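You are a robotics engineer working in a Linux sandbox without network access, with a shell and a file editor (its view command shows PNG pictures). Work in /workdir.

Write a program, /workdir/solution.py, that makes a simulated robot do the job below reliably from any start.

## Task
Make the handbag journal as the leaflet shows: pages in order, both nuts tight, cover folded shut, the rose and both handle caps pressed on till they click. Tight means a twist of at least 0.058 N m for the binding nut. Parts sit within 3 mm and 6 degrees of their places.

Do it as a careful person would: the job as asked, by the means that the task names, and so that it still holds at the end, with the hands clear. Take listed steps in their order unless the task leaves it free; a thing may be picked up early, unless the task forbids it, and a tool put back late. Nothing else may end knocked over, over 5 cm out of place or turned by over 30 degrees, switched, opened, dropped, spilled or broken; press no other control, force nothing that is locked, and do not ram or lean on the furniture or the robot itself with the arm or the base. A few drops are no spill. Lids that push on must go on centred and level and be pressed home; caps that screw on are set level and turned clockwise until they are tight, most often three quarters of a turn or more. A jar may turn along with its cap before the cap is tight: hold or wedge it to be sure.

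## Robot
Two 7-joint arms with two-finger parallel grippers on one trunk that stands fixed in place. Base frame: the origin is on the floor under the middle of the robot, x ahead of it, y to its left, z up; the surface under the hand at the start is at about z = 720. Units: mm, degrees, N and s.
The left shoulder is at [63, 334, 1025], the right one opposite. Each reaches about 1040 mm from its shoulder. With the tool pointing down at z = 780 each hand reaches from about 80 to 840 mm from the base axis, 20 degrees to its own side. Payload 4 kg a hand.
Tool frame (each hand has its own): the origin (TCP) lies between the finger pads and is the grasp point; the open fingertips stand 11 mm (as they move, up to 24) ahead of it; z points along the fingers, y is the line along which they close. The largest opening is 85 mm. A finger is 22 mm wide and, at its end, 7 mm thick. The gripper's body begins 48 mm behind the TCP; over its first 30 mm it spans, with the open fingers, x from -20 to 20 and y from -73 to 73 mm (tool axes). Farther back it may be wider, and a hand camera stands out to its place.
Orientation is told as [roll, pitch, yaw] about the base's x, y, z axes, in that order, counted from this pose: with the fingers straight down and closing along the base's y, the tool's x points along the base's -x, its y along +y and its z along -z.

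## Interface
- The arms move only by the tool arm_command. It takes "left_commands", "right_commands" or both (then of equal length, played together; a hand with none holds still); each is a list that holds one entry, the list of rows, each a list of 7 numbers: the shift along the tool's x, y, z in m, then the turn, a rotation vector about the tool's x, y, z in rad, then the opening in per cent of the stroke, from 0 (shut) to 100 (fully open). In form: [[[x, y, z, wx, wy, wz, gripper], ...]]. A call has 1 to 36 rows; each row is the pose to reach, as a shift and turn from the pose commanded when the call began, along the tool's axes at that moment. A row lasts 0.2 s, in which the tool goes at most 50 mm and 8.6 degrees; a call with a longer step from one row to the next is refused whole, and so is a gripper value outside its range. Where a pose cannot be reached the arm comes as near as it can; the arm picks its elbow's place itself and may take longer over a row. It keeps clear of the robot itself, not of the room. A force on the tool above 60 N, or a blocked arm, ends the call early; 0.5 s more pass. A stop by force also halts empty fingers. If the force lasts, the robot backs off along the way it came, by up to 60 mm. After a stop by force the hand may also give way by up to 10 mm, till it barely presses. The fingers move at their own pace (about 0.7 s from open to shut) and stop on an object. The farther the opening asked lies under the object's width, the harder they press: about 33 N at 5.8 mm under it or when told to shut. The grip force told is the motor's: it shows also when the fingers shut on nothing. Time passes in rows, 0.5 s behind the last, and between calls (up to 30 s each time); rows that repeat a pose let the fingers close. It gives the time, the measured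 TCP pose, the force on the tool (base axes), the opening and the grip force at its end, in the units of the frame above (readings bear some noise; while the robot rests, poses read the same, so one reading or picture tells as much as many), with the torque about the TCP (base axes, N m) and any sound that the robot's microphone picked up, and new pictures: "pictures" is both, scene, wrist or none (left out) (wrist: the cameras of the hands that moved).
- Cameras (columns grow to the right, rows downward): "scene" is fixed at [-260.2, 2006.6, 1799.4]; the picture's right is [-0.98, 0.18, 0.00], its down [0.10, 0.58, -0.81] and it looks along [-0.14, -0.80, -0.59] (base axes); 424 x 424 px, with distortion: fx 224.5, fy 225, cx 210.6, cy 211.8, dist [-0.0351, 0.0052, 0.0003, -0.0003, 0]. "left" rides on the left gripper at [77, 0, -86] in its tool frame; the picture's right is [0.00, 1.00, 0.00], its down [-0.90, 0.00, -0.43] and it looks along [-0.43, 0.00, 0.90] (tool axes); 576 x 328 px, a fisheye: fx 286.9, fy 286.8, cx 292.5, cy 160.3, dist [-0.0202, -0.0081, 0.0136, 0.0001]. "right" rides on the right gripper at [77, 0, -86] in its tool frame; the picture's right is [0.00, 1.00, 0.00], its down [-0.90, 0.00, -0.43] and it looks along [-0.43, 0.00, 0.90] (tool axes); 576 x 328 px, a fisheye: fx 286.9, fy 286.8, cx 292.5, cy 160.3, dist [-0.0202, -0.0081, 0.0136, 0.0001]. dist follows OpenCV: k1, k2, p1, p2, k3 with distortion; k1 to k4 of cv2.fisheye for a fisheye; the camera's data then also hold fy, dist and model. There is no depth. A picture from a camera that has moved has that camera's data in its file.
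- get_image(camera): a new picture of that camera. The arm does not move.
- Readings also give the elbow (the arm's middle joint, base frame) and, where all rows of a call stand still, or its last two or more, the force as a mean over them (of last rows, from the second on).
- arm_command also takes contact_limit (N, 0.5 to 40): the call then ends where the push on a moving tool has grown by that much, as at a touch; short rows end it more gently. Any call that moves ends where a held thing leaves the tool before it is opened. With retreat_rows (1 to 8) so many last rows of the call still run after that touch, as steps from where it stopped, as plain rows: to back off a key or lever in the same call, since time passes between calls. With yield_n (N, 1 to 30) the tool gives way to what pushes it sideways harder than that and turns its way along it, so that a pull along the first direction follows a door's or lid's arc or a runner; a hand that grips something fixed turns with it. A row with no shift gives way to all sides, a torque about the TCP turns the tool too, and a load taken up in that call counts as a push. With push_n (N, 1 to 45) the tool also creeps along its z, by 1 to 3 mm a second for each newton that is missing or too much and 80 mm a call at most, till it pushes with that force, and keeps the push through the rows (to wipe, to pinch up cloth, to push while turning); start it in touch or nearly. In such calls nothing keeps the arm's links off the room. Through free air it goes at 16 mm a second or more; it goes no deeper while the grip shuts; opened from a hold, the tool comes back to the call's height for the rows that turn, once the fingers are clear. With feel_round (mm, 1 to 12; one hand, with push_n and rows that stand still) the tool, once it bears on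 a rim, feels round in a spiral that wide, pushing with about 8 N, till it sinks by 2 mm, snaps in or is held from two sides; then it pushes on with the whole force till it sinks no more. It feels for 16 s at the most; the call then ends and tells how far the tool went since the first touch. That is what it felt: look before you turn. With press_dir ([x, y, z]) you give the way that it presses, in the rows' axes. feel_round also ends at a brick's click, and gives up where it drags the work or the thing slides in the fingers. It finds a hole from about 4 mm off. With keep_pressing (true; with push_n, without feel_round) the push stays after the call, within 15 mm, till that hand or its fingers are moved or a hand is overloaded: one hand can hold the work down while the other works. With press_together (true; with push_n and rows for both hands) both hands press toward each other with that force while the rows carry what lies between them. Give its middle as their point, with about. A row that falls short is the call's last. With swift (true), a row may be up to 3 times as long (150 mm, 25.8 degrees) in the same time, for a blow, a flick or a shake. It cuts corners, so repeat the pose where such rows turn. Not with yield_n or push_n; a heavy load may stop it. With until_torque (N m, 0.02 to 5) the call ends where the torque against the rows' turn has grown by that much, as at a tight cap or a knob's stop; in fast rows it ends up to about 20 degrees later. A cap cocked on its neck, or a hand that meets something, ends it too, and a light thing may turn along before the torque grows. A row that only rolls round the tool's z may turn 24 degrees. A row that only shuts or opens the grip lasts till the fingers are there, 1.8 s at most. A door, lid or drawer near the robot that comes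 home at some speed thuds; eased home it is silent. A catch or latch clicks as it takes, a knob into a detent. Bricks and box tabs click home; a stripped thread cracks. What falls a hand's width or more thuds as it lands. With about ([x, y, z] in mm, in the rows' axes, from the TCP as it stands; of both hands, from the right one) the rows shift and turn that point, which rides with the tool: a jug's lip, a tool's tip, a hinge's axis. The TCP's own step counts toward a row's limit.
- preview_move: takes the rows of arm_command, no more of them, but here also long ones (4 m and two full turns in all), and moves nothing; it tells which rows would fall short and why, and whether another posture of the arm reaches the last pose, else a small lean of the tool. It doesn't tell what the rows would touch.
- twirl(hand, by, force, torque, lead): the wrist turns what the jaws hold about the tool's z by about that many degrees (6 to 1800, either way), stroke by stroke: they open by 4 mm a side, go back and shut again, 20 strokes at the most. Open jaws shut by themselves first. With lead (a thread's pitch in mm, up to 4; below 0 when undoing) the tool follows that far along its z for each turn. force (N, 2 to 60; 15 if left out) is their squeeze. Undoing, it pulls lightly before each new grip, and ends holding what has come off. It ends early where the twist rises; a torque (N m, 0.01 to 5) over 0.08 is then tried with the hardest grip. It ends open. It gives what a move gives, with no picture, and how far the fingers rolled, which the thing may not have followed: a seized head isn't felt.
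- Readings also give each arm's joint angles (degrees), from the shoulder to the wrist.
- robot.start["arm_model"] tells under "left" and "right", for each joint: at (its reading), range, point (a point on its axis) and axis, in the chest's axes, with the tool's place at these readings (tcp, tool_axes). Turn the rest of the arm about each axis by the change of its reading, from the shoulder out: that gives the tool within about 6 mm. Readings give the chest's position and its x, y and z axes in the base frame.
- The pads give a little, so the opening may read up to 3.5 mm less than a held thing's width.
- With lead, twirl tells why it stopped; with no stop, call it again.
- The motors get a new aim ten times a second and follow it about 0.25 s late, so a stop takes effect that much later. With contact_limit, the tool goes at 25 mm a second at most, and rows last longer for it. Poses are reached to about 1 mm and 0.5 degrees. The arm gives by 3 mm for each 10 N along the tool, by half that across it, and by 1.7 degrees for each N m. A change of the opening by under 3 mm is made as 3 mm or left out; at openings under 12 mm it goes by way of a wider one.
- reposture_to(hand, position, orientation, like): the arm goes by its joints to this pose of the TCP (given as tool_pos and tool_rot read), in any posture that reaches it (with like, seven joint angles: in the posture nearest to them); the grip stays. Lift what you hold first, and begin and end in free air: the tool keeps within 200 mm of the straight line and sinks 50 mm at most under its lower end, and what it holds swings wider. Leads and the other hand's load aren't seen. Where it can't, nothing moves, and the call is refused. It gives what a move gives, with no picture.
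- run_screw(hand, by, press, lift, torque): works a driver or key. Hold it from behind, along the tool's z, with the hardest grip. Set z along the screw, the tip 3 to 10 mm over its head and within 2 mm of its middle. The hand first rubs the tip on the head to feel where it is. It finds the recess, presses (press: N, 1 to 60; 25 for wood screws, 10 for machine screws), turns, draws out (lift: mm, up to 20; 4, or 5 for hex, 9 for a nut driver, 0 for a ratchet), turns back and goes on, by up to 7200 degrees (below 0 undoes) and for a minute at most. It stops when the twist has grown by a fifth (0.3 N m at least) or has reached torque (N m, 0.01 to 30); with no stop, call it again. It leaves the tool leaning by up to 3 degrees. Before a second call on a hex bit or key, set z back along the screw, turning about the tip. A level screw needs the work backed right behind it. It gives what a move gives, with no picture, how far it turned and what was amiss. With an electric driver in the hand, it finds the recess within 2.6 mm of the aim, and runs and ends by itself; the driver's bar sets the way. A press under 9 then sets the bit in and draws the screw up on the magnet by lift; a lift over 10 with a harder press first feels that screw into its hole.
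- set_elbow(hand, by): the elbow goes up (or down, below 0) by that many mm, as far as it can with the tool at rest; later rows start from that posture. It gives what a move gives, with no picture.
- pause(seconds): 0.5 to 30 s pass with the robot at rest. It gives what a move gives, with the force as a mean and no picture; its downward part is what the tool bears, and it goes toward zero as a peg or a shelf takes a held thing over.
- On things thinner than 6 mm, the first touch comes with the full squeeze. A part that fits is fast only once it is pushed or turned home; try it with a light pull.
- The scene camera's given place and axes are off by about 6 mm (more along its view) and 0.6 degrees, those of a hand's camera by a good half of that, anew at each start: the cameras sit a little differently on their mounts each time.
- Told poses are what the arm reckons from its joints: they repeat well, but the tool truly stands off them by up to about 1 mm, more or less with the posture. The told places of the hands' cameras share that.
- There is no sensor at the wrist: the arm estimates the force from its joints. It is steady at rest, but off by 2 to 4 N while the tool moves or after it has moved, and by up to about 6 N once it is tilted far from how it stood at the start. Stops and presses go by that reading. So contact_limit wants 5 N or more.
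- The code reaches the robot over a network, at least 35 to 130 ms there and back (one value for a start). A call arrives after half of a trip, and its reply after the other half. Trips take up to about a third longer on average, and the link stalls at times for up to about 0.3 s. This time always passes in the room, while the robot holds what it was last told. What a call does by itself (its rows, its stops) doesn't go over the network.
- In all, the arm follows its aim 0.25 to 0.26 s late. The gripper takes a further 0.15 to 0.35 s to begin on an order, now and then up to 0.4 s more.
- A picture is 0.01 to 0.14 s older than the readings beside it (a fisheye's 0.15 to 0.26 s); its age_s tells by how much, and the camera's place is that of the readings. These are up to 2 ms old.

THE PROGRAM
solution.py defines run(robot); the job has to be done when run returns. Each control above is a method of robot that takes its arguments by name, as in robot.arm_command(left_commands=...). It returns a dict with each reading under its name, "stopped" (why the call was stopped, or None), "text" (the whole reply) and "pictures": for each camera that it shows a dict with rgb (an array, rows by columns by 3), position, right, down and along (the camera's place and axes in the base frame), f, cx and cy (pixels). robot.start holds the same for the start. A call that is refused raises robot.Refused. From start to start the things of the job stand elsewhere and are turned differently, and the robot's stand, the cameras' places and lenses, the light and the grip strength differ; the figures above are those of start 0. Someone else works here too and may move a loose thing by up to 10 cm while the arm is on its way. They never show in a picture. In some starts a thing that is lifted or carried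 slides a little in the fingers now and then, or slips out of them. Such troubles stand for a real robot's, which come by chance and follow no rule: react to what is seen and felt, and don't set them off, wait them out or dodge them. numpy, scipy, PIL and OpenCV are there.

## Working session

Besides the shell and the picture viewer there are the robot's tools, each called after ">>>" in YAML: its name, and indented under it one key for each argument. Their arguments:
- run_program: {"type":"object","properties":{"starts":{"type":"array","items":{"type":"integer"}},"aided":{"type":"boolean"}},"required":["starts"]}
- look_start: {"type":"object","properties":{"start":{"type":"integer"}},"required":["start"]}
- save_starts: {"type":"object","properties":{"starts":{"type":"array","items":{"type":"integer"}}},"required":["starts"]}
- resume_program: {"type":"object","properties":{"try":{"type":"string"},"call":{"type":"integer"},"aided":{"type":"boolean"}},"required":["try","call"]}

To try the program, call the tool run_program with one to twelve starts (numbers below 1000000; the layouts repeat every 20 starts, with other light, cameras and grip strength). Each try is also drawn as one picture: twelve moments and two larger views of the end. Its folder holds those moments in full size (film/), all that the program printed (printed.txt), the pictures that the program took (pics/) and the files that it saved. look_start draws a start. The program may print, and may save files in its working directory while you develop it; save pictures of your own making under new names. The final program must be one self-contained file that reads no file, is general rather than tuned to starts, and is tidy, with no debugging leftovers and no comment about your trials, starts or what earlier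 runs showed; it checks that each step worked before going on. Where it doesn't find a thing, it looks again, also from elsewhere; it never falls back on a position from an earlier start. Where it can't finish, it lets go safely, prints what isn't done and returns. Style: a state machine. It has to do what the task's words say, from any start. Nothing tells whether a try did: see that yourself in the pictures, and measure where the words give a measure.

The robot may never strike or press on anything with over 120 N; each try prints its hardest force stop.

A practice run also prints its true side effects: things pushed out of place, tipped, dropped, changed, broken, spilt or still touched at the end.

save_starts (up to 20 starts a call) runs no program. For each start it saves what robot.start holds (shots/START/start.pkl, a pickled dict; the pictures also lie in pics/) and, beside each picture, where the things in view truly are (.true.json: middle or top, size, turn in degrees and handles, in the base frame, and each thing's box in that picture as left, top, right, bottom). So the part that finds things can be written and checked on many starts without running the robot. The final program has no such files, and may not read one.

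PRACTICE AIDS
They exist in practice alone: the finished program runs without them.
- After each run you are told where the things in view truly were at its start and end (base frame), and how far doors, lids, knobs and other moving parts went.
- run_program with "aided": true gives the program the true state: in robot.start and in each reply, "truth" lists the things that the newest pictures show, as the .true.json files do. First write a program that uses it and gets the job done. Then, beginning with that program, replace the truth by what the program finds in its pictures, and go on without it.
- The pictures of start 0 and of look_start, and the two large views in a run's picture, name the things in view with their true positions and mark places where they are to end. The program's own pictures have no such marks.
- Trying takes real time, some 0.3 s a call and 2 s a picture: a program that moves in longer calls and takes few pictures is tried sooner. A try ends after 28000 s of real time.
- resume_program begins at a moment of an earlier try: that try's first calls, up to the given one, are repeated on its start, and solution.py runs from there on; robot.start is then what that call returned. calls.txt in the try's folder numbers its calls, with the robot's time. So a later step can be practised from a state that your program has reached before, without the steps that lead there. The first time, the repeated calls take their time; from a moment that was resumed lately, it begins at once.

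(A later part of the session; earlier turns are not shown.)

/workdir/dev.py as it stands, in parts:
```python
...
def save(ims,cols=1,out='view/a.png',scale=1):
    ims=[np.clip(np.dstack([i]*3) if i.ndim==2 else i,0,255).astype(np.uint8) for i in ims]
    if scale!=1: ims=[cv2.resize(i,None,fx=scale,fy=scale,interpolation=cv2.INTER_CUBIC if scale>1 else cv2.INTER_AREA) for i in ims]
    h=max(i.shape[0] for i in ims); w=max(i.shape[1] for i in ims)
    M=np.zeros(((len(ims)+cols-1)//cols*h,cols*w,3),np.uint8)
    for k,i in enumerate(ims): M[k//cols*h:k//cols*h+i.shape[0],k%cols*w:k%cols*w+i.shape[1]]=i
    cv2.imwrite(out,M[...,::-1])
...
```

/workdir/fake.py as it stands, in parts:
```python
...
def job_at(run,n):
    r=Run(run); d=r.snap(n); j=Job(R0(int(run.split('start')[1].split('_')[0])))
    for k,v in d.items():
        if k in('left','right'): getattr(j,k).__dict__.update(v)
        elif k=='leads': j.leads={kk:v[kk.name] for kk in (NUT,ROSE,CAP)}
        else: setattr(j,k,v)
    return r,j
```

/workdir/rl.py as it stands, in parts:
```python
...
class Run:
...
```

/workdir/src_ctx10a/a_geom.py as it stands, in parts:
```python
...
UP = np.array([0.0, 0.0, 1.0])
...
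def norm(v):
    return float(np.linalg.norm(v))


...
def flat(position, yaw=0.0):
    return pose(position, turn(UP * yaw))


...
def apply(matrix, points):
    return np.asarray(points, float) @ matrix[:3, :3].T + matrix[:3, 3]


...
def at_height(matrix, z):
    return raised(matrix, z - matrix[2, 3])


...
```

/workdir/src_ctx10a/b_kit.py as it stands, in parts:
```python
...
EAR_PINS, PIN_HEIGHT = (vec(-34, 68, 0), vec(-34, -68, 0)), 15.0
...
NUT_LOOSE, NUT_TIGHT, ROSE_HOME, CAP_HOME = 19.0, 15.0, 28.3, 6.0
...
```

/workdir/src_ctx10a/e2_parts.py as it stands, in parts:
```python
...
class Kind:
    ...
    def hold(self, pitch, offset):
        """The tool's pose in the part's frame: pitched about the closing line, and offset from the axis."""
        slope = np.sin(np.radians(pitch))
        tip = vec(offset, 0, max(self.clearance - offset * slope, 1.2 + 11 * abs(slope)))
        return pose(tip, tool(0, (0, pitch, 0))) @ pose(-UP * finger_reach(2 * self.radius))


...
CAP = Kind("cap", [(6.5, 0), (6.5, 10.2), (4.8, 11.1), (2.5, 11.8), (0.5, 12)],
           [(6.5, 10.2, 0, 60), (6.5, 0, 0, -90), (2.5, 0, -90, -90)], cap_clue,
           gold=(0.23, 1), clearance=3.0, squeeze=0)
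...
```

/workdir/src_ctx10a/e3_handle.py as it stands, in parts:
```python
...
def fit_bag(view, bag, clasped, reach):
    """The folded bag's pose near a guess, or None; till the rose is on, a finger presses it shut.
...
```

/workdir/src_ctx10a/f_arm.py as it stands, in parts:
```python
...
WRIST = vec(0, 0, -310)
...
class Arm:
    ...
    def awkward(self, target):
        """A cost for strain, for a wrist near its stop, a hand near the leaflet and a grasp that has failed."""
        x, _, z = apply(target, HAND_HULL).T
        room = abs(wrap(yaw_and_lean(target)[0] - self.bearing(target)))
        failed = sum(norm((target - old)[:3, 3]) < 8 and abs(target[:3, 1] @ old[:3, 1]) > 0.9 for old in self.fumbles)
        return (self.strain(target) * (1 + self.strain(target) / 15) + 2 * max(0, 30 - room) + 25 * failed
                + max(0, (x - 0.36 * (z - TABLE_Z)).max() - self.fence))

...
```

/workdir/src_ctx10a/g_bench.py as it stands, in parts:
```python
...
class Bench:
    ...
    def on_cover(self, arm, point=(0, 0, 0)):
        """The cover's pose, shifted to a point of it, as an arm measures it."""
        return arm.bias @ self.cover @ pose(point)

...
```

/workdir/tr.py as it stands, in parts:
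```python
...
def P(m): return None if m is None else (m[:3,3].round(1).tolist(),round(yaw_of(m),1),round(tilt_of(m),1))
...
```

View /workdir/runs/033_start218/film.png

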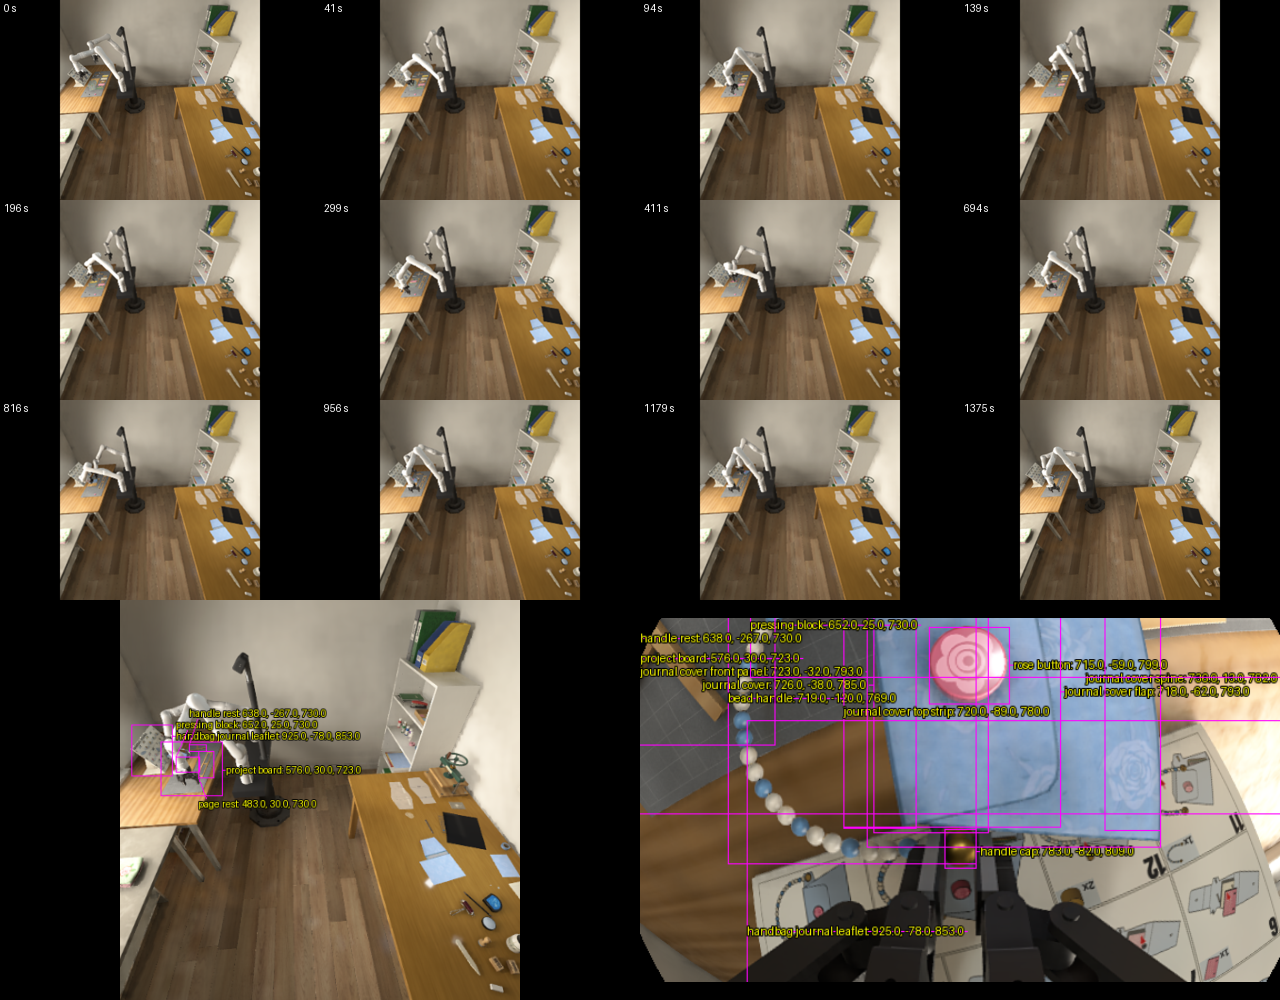

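```bash
cd /workdir && sed -n 70,108p src/e3_handle.py; cat > x1.py <<'E'
from fake import *
r,j=job_at('033_start221',484); a=j.right
print(a.shoulder)
pin=EAR_PINS[1]; outward=-105
for way in (1,-1):
  for pitch in range(-24,19,6):
    t=j.on_cover(a)@flat(pin + UP * CAP_HOME, outward + 90 - 90 * way)@CAP.hold(way*pitch,way*min(4,4-pitch/4))
    print(way,pitch,round(norm(apply(t,WRIST)-a.shoulder)),round(norm(apply(at_height(t,813),WRIST)-a.shoulder)),round(a.awkward(t)),end=' | ')
  print()
r=Run('033_start218'); ims=[]
bag=flat((648.0,8.1,735.7),92.2)
for n in (422,437,439):
    v=r(n); f=fit_bag(v,bag,True,12); print(n,P(f))
    ims.append(v.rgb)
save(ims,2)
E
python x1.py; grep -h "fit_bag" runs/03[23]*/log.txt | grep -c "None"; grep -h "fit_bag" runs/03[23]*/log.txt | wc -l; grep -H "went since" runs/03[23]*/log.txt | cut -c1-200
```

```text
    return np.concatenate([segment(*np.multiply(edge, (1, side, 1)), step) for edge in edges for side in (1, -1)])


def flap_edges(sag):
    """The shut flap's outline; sag is the slope at which a finger presses it down."""
    edges = (((-51.7, 1), (-51.7, 48)), ((-49, 49.9), (-3, 47.2)), ((6.4, 2), (6.4, 36)))
    return mirrored([[(u, v, 27.8 - sag * (u - STRIP_HINGE)) for u, v in edge] for edge in edges], 2.0)


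def panel_edges(sag):
    return np.concatenate([flap_edges(sag), mirrored([((47, 75.9, 25.8), (-40, 52.8, 25.8 - 87 * sag))], 3.0)])


SAG = 0.12
PRESSED_FLAP = np.concatenate([flap_edges(SAG), circle(CLASP_POST + UP * (28.4 - 29 * SAG), 8.2, 60)])
EAR_EDGES = mirrored((((-20.3, 66.3, 0), (-23.2, 75.5, 0)), ((-25, 76.5, 0), (-42, 76.5, 0)),
                      ((-43.6, 75.5, 0), (-44.7, 64.3, 0))), 1.0)
PIN_SHAPE = turned_shape([(2.5, 6), (2.5, PIN_HEIGHT - 2.5), (1.4, PIN_HEIGHT)], [(1.4, PIN_HEIGHT, 90, 90)])
ROSE_SHAPE = copies(ROSE.shape, [CLASP_POST + UP * ROSE_HOME])


def ear_shape(eye):
    return np.concatenate([EAR_EDGES, copies(PIN_SHAPE, EAR_PINS)(eye)[::2]])


def fit_bag(view, bag, clasped, reach):
    """The folded bag's pose near a guess, or None; till the rose is on, a finger presses it shut.

    The panels give its direction. As they have some play, its place comes from the rose or the ears.
    """
    panels, anchor = (panel_edges(0), ROSE_SHAPE) if clasped else (panel_edges(SAG), ear_shape)
    bag, _ = locate([view], bag, lambda eye: panels, reach, reach / 24, np.linspace(-1, 1, 41) * min(reach / 2, 45))
    bag, _ = fit_edges([view], bag, lambda eye: panels, ON_LEVEL, (3, 1.5, 1.0))
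    if locate([view], bag, lambda eye: panels, 0.5)[1] < 0.3:
        return None
    bag, _ = locate([view], bag, anchor, 3, 0.25)
    bag, met = fit_edges([view], bag, anchor, (3, 3, 0, 0, 0, 1), (0.7,))
    return bag if met > 0.5 else None

[  64.3 -333.6 1024.7]
1 -24 701 705 0 | 1 -18 719 723 10 | 1 -12 738 742 72 | 1 -6 759 763 192 | 1 0 780 785 378 | 1 6 801 806 623 | 1 12 823 827 935 | 1 18 845 848 1310 | 
-1 -24 701 705 0 | -1 -18 719 723 10 | -1 -12 738 742 72 | -1 -6 759 763 194 | -1 0 780 785 394 | -1 6 801 806 651 | -1 12 823 827 973 | -1 18 845 848 1358 | 
422 ([648.0, 8.13, 735.7], 92.15, 0.0)
437 None
439 ([645.36, 9.47, 735.7], 92.55, 0.0)
16
159
runs/032_start200/log.txt:[507 1109s]    ! arm_command the right tool went since the first touch: [-2.2, -2.8, -7.3]|stopped in row 10 (right hand): it sank and bears again, or is held from two sides;
runs/032_start206/log.txt:[195 391s]    ! arm_command the left tool went since the first touch: [-0.8, 1.7, -5.8]|stopped in row 10 (left hand): it sank and bears again, or is held from two sides; the
runs/033_start218/log.txt:[444 1004s]    ! arm_command the right tool went since the first touch: [-0.7, -7.1, -8.6]|heard: snap|stopped in row 10 (right hand): it sank and bears again, or is held fro
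```

```bash
cd /workdir; wc -l src/*.py
```

```text
Run 032: starts 200-211 unaided debug (opt_plain.py), src_ctx9a
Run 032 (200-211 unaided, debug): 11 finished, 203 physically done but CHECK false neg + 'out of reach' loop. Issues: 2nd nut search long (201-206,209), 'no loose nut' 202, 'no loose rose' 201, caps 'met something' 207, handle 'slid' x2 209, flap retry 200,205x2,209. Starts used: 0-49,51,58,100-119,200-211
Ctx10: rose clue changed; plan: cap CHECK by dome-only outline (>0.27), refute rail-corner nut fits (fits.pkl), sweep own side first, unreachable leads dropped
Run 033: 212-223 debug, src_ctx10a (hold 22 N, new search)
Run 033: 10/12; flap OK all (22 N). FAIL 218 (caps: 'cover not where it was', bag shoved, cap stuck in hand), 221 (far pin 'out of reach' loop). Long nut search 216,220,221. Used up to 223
  139 src/a_geom.py
   48 src/b_kit.py
  155 src/c_view.py
  138 src/d_cover.py
  183 src/e1_edges.py
  182 src/e2_parts.py
  108 src/e3_handle.py
  288 src/f_arm.py
  471 src/g_bench.py
  340 src/h_job.py
 2052 total
```

```bash
cd /workdir; cat src/g_bench.py
```

```text
# ---------------------------------------------------------------- finding and handling things

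class State(Enum):
    SURVEY = "finding the cover and the pressing block"
    SEAT_COVER = "laying the cover on the block"
    CALIBRATE = "measuring the cameras against the cover"
    STACK_PAGES = "stacking the pages"
    SET_NUTS = "setting the nuts on their posts"
    TIGHTEN_NUTS = "tightening the nuts"
    MAKE_ROOM = "making room to fold"
    FOLD_FRONT = "folding the front panel"
    FOLD_FLAP = "folding the flap"
    PRESS_ROSE = "pressing the rose on"
    LAY_HANDLE = "laying the handle on its pins"
    PRESS_CAPS = "pressing the caps on"
    CHECK = "checking the finished journal"
    DONE = "done"


ACROSS = (165.0, 180.0, 195.0)      # yaws at which the picture's long side lies along the bench
FLAP_V = 32.0                       # where along its width the flap is folded and held


class Bench:
    """What is known of the things on the bench, and the skills to find, take and press them."""

    def __init__(self, robot):
        self.robot = robot
        self.left, self.right = Arm(robot, "left"), Arm(robot, "right")
        self.block = self.cover = self.handle = self.handle_view = None
        self.calibrated = self.creased = self.folded = self.clasped = False
        self.unchecked = False      # a part was carried toward its place, and may or may not be there
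        self.pages, self.colours = {}, {}
        self.leads = {NUT: [], ROSE: [], CAP: []}

    def use(self, arm):
        """Gets the other arm out of the way, unless it is holding the cover down."""
        other = self.right if arm is self.left else self.left
        if not other.pressing:
            other.park()
        return arm

    def on_cover(self, arm, point=(0, 0, 0)):
        """The cover's pose, shifted to a point of it, as an arm measures it."""
        return arm.bias @ self.cover @ pose(point)

    def seat(self):
        return self.block @ flat((SEAT_ON_BLOCK, 0, CARD))

    def sweep(self, arm, *first):
        """Points to look at: where the arm last let go, some others, and then the whole bench from there outward."""
        first = [point for point in (arm.let_go_at, *first) if point is not None]
        columns = (320, 60) if self.right.pressing else (320, 30, -240)
        rest = [self.block[:3, 3] + (x, arm.side * y, 0) for y in columns for x in (-140, 45)]
        return first + (sorted(rest, key=lambda point: norm(point - first[0])) if first else rest)

    # -- the cover

    def fit_open(self, view, guess, sigma=ANY_WAY):
        """The open cover's pose near a guess, or None. Once the front panel is creased, it no longer lies flat."""
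        return fit_cover(view, guess, sigma, (-137, 0 if self.creased else 175))

    def overview(self, point):
        return self.use(self.left).look(point, 265, ACROSS, aside=0.3)

    def find_cover(self):
        """Looks for the open cover, at its last place first."""
        points = [vec(x, y, BLOCK_Z) for x in (560, 400) for y in (100, 350, -150)]
        if self.cover is not None:
            points.insert(0, apply(self.cover, (20, 0, 0)))
        for point in points:
            view = self.overview(point)
            cover, score = spot_cover(view)
            cover = self.fit_open(view, cover) if score > (0.2 if self.creased else 0.33) else None
            if cover is not None:
                self.cover = cover
                return view
        raise Trouble("the cover was not found")

    def find_block(self, view):
        """Looks again from over where the block seems to be, till it is in the middle of the picture."""
        for aside, least in ((-200, 0.38), (200, 0.38), (0, 0.38), (0, 0.31)):
            for _ in range(3):
                block, score = spot_block(view, self.cover)
                if score < 0.3:
                    break
                if abs(block[1, 3] - view.position[1]) < 45 and score > least:
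                    self.block = block
                    self.left.fence = self.right.fence = block[0, 3] + 125
                    return
                view = self.overview(block[:3, 3])
            view = self.overview(vec(*self.cover[:2, 3], BLOCK_Z) + (0, aside, 0))
        raise Trouble("the pressing block was not found")

    def track(self, arm, view, reach=12):
        """Brings the cover's pose up to date from a close picture; tells whether that showed it."""
        guess = self.on_cover(arm)
        cover = fit_bag(view, guess, self.clasped, reach) if self.folded else self.fit_open(view, guess, ON_LEVEL)
        if cover is not None:
            self.cover = inverse(arm.bias) @ cover
        return cover is not None

    def look_at_cover(self, arm, point, height, yaws, aside=0.2):
        """A picture of a point of the cover, with its pose brought up to date; looks from higher up if need be."""
        for rise, reach in ((0, 12), (80, 110), (0, 12)):
            view = arm.look(self.on_cover(arm, point)[:3, 3], height + rise, yaws, aside)
            if self.track(arm, view, reach) and not rise:
                return view
        raise Trouble("the cover is not where it was", None if self.folded else State.SEAT_COVER)

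    def bag_view(self):
        """A picture of the folded bag and its handle from above, with the bag's pose brought up to date."""
        return self.look_at_cover(self.use(self.right), HANDLE_SEAT[:3, 3], 175, [-90], aside=0.1)

    # -- pages and handle

    def sweep_for_pages(self, stances):
        """Yields, after each picture, all that has looked like a page at some heights and tilts so far."""
        arm, finds = self.use(self.left), []
        for point in self.sweep(arm, *(self.block[:3, 3] + (-165, y, 0) for y in (95, -95))):
            view = arm.look(point, 250, ACROSS)
            finds += [find for z, tilt in stances for find in spot_pages(view, z, tilt)]
            finds = [self.without_glare(find) for find in distinct(finds, 20)]
            yield finds

    def find_pages(self):
        """Finds all the pages, and notes how their colours look in this light."""
        for finds in self.sweep_for_pages([(PAGE_Z, 0)]):
            if len(finds) >= len(PAGE_ORDER):
                for name, index in name_colours([colour for *_, colour in finds], PAGE_COLOURS, PAGE_ORDER).items():
                    _, self.pages[name], self.colours[name] = finds[index]
                return
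        raise Trouble("the pages were not found")

    def find_page(self, name):
        """Finds a page that is no longer where it was."""
        taken = [self.on_cover(self.left, (PAGE_SEAT, 0, 0)), *self.pages.values()]
        for finds in self.sweep_for_pages([(PAGE_Z + rise, 8) for rise in (-6, 4, 16)]):
            for _, page, colour in finds:
                if self.may_be(name, colour) and all(norm((page - other)[:2, 3]) > 15 for other in taken):
                    return page
        self.unchecked = True
        raise Trouble(f"the {name} page was not found")

    def may_be(self, name, colour):
        """Whether a colour suits a page nearly as well as it suits any."""
        errors = {page: norm(tint(colour) - tint(known)) for page, known in self.colours.items()}
        return errors[name] < min(errors.values()) + 0.22

    def without_glare(self, find):
        """A page that shows white from afar is looked at closely, as its colour may be drowned."""
        quality, page, colour = find
        if colour.min() < 235 or quality == np.inf:
            return find
        view = self.left.look(page[:3, 3], 135, aside=0.4)
        return np.inf, page, page_colour(view, page)

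    def find_handle(self):
        arm = self.use(self.right)
        last = None if self.handle is None else apply(self.handle, HANDLE_MIDDLE)
        for point in self.sweep(arm, last, *(self.block[:3, 3] + (20, y, 0) for y in (-300, -150))):
            view = self.handle_view = arm.look(point, 240, ACROSS)
            for z, sigma in ((BLOCK_Z + 2, ANY_WAY), (BLOCK_Z + 20, (30, 30, 15, 15, 15, 30))):
                handle, score = spot_handle(view, z, lambda grid: under_cover(self.cover, grid) & (not self.folded))
                self.handle = fit_handle([view], handle, sigma) if score > 0.4 else None
                if self.handle is not None:
                    return
        raise Trouble("the handle was not found")

    def take_handle(self, place):
        """Takes the handle near the apex of its arc, where the fingers have room and a place for it is in reach."""
        arm, doubt = self.right, 0 if self.calibrated else 9
        grid, busy = clutter(self.handle_view, BLOCK_Z)
        options = []
        for run in BEAD_PITCH * np.arange(-5, 6):
            bead, along = bead_at(run)
            sunk = np.clip((BLOCK_Z + 2.5 - apply(self.handle, bead)[2]) / 2, 0, 1)
            for yaw in (0, 180):
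                hold = pose(bead + UP * (finger_reach(2 * BEAD_RADIUS) - 5), tool(heading(along) + yaw))
                cost = arm.awkward(self.handle @ hold) + arm.awkward(place @ hold) + abs(run) / 5
                options.append((cost + sunk * self.fouling(grid, busy, BEAD_RADIUS, self.handle @ hold), hold))
        _, hold = min(options, key=lambda option: option[0])
        view = arm.shoot(raised(self.handle @ hold, 45), place @ hold, opening=28 + doubt)
        handle = fit_handle([view, self.handle_view] if self.calibrated else [view], self.handle)
        if handle is None:
            raise Trouble("the handle is not where it was")
        self.handle = handle
        arm.pick(handle, raised(handle @ hold, -doubt), 2 * BEAD_RADIUS, 0, clear=16 + 2 * doubt, slack=5 + 2 * doubt)

    def crowding(self, handle, height):
        """Whether the handle lies on the cover's seat, or higher than a height where the flap is hooked."""
        u, v, z = apply(inverse(self.seat()) @ handle, BEADS[:, 0]).T
        return ((u > -165) & (u < 200) & (abs(v) < 78) | (u > -225) & (abs(v - FLAP_V) < 28) & (z > height)).any()

    def clear_handle(self, height):
        """Moves the handle away from the block if it is in the way; tells whether it was."""
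        self.find_handle()
        if not self.crowding(self.handle, height):
            return False
        place = at_height(levelled(self.handle), BOARD_Z + BEAD_RADIUS)
        while self.crowding(moved(place, 12 * self.block[:3, 0]), -np.inf):
            place = moved(place, -5 * self.block[:3, 0])
        arm = self.right
        self.take_handle(place)
        arm.travel(arm.putting(at_height(place, BLOCK_Z + BEAD_RADIUS + 4)), height=790)
        arm.touch(arm.putting(at_height(place, BLOCK_Z + BEAD_RADIUS)))
        arm.release()
        self.handle = place
        return True

    # -- nuts, rose and caps

    def arm_for(self, kind):
        return self.use(self.right if kind is CAP else self.left)

    def loose(self, point, view=None):
        """Whether a loose part may lie at a point: not on the leaflet, nor at or behind a post or an eyelet."""
        fittings = apply(self.cover, POST_POINTS if self.folded else [*POST_POINTS, *EYELETS])
        if view is not None:
            fittings = view.on_plane(view.pixel(fittings), point)
        return point[0] < self.block[0, 3] + 135 and np.linalg.norm((fittings - point)[:, :2], axis=1).min() > 9

    def note_leads(self, arm, view, kind):
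        leads = []
        for clue, spot in spot_parts(view, kind):
            if self.loose(spot[:3, 3], view) and norm(spot[:3, 3] - arm.shoulder) < 900:
                guesses = [kind.lying(spot[:3, 3], *stance) for stance in ROUGH_STANCES]
                shape = max(locate([view], guess, kind.shape, 3)[1] for guess in guesses)
                leads.append((min(clue, 0.7) + shape - 0.4 * under_cover(self.cover, spot[:3, 3]), spot))
        self.leads[kind] = distinct(self.leads[kind] + leads, 12)

    def inspect(self, arm, kind, lead):
        """Looks closely at a lead from two sides, and at both ends if it is tipped; gives the part and the views."""
        views = [arm.look(lead[:3, 3], 150)]
        spots = [spot[:3, 3] for _, spot in spot_parts(views[0], kind) if norm((spot - lead)[:2, 3]) < 14]
        if spots:
            views.append(arm.look(spots[0], 145, arm.yaw + vec(-120, -90, 90, 120), aside=0.5))
            part, score = fit_part(views, kind, spots[0])
            if score > 0.22 and kind.suits(views, kind.middle(part)) and self.loose(part[:3, 3]):
                if 10 < tilt_of(part) < 170 or score < 0.4:
                    views += [arm.look(kind.middle(part), 145, heading(part[:3, 2]) + end + vec(-20, 0, 20), aside=0.75)
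                              for end in (0, 180)]
                    part, score = fit_part(views, kind, spots[0])
                if score + weakest_side(views, kind, part) > 0.54:
                    return part, views
        self.note_leads(arm, views[0], kind)
        return None

    def find_part(self, kind):
        """Follows up the leads for a kind of part, sweeping the bench for more; the find stays the first lead.

        Weak leads, and places where grasps came to nothing, are left till last.
        """
        arm, refuted = self.arm_for(kind), []
        points = self.sweep(arm)
        for count, point in enumerate([None, *points]):
            if point is not None:
                self.note_leads(arm, arm.look(point, 230, ACROSS), kind)
            last = count == len(points)
            while self.leads[kind] and self.leads[kind][0][0] > (0.3 if last else 1.1 if count < 2 else 0.95):
                lead = self.leads[kind].pop(0)[1]
                if len(refuted) > 15 or any(norm((lead - other)[:2, 3]) < 8 for other in refuted):
                    continue
                if not last and sum(norm((lead - grasp)[:2, 3]) < 14 for grasp in arm.fumbles) > 2:
                    self.leads[kind].append((0.31, lead))
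                    continue
                found = self.inspect(arm, kind, lead)
                if found:
                    self.leads[kind].insert(0, (2.0, pose(kind.middle(found[0]))))
                    return found
                refuted.append(lead)
        raise Trouble(f"no loose {kind.name} was found")

    def take_part(self, arm, kind, part, views, grasp, *later):
        """Looks once more from just over a grasp, and takes the part."""
        view = arm.shoot(raised(grasp, 32), *later, opening=2 * kind.radius + 16)
        seen, score = locate([view], part, kind.shape, 3, 0.25)
        if score < 0.25:
            arm.fumbles.append(grasp)
            raise Trouble(f"the {kind.name} is not where it was")
        if gap(seen, part)[0] < 1.2:
            seen, _ = fit_edges([view, *views], seen, kind.shape, (3, 3, 2, 0, 0, 0), (0.8,))
        arm.pick(seen, moved(grasp, (seen - part)[:3, 3]), 2 * kind.radius, kind.squeeze,
                 clear=kind.height + 2, slack=3 if tilt_of(part) < 10 else 7)

    def restage(self, kind, part, views):
        """Sets a part down on a free spot nearby, turned as far toward upright as one grasp allows."""
        arm, tilt = self.arm_for(kind), tilt_of(part)
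        middle, floor = kind.middle(part), kind.lowest(part)
        around = obstacles(views[0], vec(*middle[:2], floor + 5))
        options = []
        for direction in [heading(part[:3, 2])] if 10 < tilt < 170 else ALL_YAWS:
            for camera, lean in ((camera, lean) for camera in (180, 0) for lean in (-20, -10, 0, 10, 20, 26)):
                tip = vec(*middle[:2], floor + 1 + 11 * np.sin(np.radians(abs(lean)))) - toward(direction) * lean / 10
                grasp = (pose(tip, tool(direction + camera, toward(direction + 90) * lean))
                         @ pose(-UP * finger_reach(2 * kind.radius)))
                by = min(tilt, lean + (10 if not camera else 44 if tilt < 100 else 54))
                short = max(0, tilt - by - (25 if tilt < 120 else 100))
                cost = self.cramped(arm, grasp) + self.fouling(*around, kind.radius, grasp)
                options.append((cost + abs(lean - tilt / 4) / 4 + 2 * short, grasp, toward(direction + 90) * -by))
        _, grasp, righting = min(options, key=lambda option: option[0])
        stance = turn(righting) @ part[:3, :3]
        grid, busy = clutter(views[0], floor)
        u, v, _ = np.moveaxis(apply(inverse(self.seat()), grid), -1, 0)
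        cost = (ndimage.maximum_filter(blur(busy, 4), 35) + ((abs(u) < 230) & (abs(v) < 105))
                + np.linalg.norm(grid - middle, axis=2) / 300
                - np.linalg.norm(grid - arm.shoulder, axis=2).clip(0, 440) / 150)
        spot = grid[np.unravel_index(cost.argmin(), cost.shape)]
        hold = inverse(part) @ grasp

        def trouble_at(place):
            again = pose(spot, turn(swing(UP, place[:3, 2]) / 4) @ TOOL_DOWN)
            return (self.cramped(arm, place @ hold) + (tilt_of(place) > 40) * arm.strain(again)
                    + max(0, 430 - norm(apply(place @ hold, WRIST) - arm.shoulder)) / 5)

        place = min((pose(spot, turn(UP * yaw) @ stance) for yaw in ALL_YAWS), key=trouble_at)
        place = raised(place, TABLE_Z - 1 - kind.lowest(place))
        self.take_part(arm, kind, part, views, grasp)
        arm.travel(arm.putting(raised(place, 25)), height=800)
        arm.touch(arm.putting(place))
        self.leads[kind][0] = (2.0, pose(kind.middle(arm.load())))
        arm.release(14)

    def cramped(self, arm, target):
        """A cost for an awkward pose, and for one that brings the hand's body low over the cover."""
        u, v, z = apply(inverse(self.cover) @ target, HAND_HULL).T
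        return arm.awkward(target) + 2 * np.max((50 - z)[(abs(u) < 110) & (abs(v) < 100)], initial=0)

    @staticmethod
    def fouling(grid, busy, radius, grasp):
        """A cost for whatever shows where the fingers would come down beside a thing of a radius."""
        centre = apply(grasp, UP * finger_reach(2 * radius))
        along, across, _ = np.moveaxis(abs((grid - centre) @ turn(UP * heading(grasp[:3, 1]))), -1, 0)
        under = (across < 13) & (along > radius + 4) & (along < radius + 19)
        return 150 * busy[under].sum() / (under.sum() + 1)

    def holds(self, arm, kind, seats):
        """The ways (cost, place, hold) to hold a part at some seats, each a place on the cover, pitch and offset."""
        ways = [(abs(pitch) / 2, place, kind.hold(pitch, offset)) for place, pitch, offset in seats]
        return [(cost + arm.awkward(self.on_cover(arm) @ place @ hold), place, hold) for cost, place, hold in ways]

    def fetch(self, kind, seats):
        """Takes a loose part for the most convenient of some seats, and gives that seat's place on the cover."""
        for _ in range(8):
            part, views = self.find_part(kind)
            if tilt_of(part) < 10:
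                break
            self.restage(kind, part, views)
        else:
            raise Trouble(f"the {kind.name} would not stand upright")
        arm = self.arm_for(kind)
        around = obstacles(views[0], apply(part, UP * 5))
        turns = [flat(part[:3, 3], yaw) for yaw in ALL_YAWS]
        options = [(cost + self.fouling(*around, kind.radius, turned @ hold) + arm.awkward(turned @ hold)
                    + abs(arm.winding(turned @ hold) - arm.winding(self.on_cover(arm) @ place @ hold)) / 60,
                    turned, hold, place)
                   for cost, place, hold in self.holds(arm, kind, seats) for turned in turns]
        _, part, hold, place = min(options, key=lambda option: option[0])
        self.take_part(arm, kind, part, views, part @ hold)
        return place

    def bring(self, arm, kind, place, top, height):
        """Carries the held part, at a height, over the top of a post, and lowers it toward its place on the cover."""
        for _ in range(2):
            over = arm.putting(self.on_cover(arm) @ at_height(place, top + 35))
            view = arm.shoot(over, height=height)
            part = fit_held(view, kind, arm.load())
            if part is None or abs(np.dot((part - arm.load())[:3, 3], arm.pose[:3, 0])) > 1.5:
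                raise Trouble(f"the {kind.name} has slid in the fingers")
            arm.held = inverse(arm.pose) @ part
            if not self.track(arm, view):
                self.look_at_cover(arm, place[:3, 3], 170, arm.yaw + vec(-30, 0, 30))
                arm.travel(arm.putting(self.on_cover(arm) @ at_height(place, top + 35)), height=height)
            base = self.on_cover(arm) @ at_height(place, 0)
            arm.settle(arm.putting(raised(base, top + 6)), step=15)
            self.unchecked = True
            arm.touch(*(arm.putting(raised(base, z)) for z in (top + 2, place[2, 3] - 0.5)))
            if self.foot(arm) > top - 2:
                arm.push(9, feel_round=2.5)
                arm.push(3)
            if self.foot(arm) < top - 2 and norm((arm.load() - base)[:2, 3]) < 3.5:
                self.leads[kind].pop(0)
                return
            self.unchecked = False
        raise Trouble(f"the {kind.name} did not go on its post")

    def foot(self, arm):
        """The held part's height over the back panel."""
        return (inverse(self.on_cover(arm)) @ arm.load())[2, 3]

    def press_on(self, kind, seats, top, height):
        """Sets a part on its post and presses till it clicks: in the fingers first, then from on top."""
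        arm = self.arm_for(kind)
        arm.clicked = False
        if not self.unchecked:
            self.bring(arm, kind, self.fetch(kind, seats), top, height)
            arm.press_home((12, 19, 25))
            arm.release(6, rise=kind.height + 12)
        elif not self.right.pressing:
            self.bag_view()
        if not arm.clicked:
            _, place, hold = min(self.holds(arm, kind, seats), key=lambda option: option[0])
            rise = (finger_reach(0) - apply(inverse(hold), UP * kind.height)[2]) / -hold[2, 2]
            tips = raised(self.on_cover(arm) @ place @ hold, rise)
            arm.travel(raised(tips, 14), height=height, opening=0)
            arm.settle(raised(tips, 10))
            arm.touch(raised(tips, 8), raised(tips, -6))
            self.unchecked = arm.pose[2, 3] > tips[2, 3] - 1
            if self.unchecked:
                arm.press_home((22, 30, 38, 45))
            arm.go(raised(arm.aim, 25), step=10)
        if not arm.clicked:
            raise Trouble(f"the {kind.name} did not click")
        self.unchecked = False

    # -- holding and folding the cover

    def finger(self, arm, u, v, z, width=0.0, outer=True, lean=49):
        """The leant hand whose lower finger has its tip's inner or outer corner at a point of the cover."""
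        return (self.on_cover(arm, (u, v, z)) @ pose((0, 0, 0), tool(90, (0, arm.side * lean, 0)))
                @ pose((0, arm.side * (width / 2 + 4 * outer), -finger_reach(width))))

    def corner(self, arm):
        """Where on the cover the shut fingers' lower corner is."""
        return apply(inverse(self.on_cover(arm)) @ arm.pose, (0, -4 * arm.side, finger_reach(0)))

    def hold_down(self, u, v):
        """Holds the open cover on the block with the right hand's shut fingers."""
        arm = self.right
        arm.travel(self.finger(arm, u, v, 12), height=790, opening=0)
        if not arm.touch(self.finger(arm, u, v, -4)) or abs(self.corner(arm)[2]) > 3:
            raise Trouble("the fingers did not come down on the cover")
        arm.hold(12)

    def lead_panel(self, arm, v, width, path):
        """Leads a panel along a path: the angles of its strip and of itself, and the finger's place on it."""
        strip = SPINE_WIDTH if arm.side > 0 else STRIP_WIDTH
        points = [vec(SPINE_HINGE, -CARD / 2, 0) + strip * toward(first) + run * toward(second)
                  + CARD / 2 * toward(second - 90) for first, second, run in path]
        arm.go(*(self.finger(arm, arm.side * u, v, z, width, outer=second > 130)
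                 for (u, z, _), (_, second, _) in zip(points, path)), step=8, opening=width, loaded=True)

    def hook_panel(self, arm, v, width, end):
        """Feels for the board, and slides the lower finger just over it, under a panel that overhangs the block."""
        def at(depth, z):
            return self.finger(arm, end - arm.side * depth, v, z, width, outer=False)

        arm.travel(at(-9, 20), opening=width)
        arm.settle(at(-9, 3), step=6)
        arm.touch(at(-9, -8))
        low = np.clip((arm.pose - at(-9, 0))[2, 3] + 1.0, -5, -2.8)
        arm.go(at(-8, low), rest=2)
        free = arm.force
        arm.go(at(3, low), at(6, low + 0.5), at(9, 0), at(12, 4), step=2.5, rest=2)
        if norm((arm.force - free)[:2]) > 7:
            arm.go(at(-9, 4), step=5)
            raise Trouble("the finger did not get under the panel")

    def close_panel(self, arm, v, width, last, height, places):
        """Shuts the fingers over a panel, comes down on it from a height, and wipes along it through some places.

        The strip leans in too far as it is led; the wipe draws the panel back till its eyelet drops over the post.
        """
        for opening in np.linspace(width, 0, int(width / 25) + 2)[1:]:
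            self.lead_panel(arm, v, opening, [last])
        arm.go(self.finger(arm, places[0], v, height), step=3)
        if not arm.touch(self.finger(arm, places[0], v, 19)):
            raise Trouble("the panel did not come along")
        arm.push(7, rows=3)
        arm.push(9, *((u - self.corner(arm)[0]) * self.cover[:3, 0] for u in places[1:]), rows=4)
```

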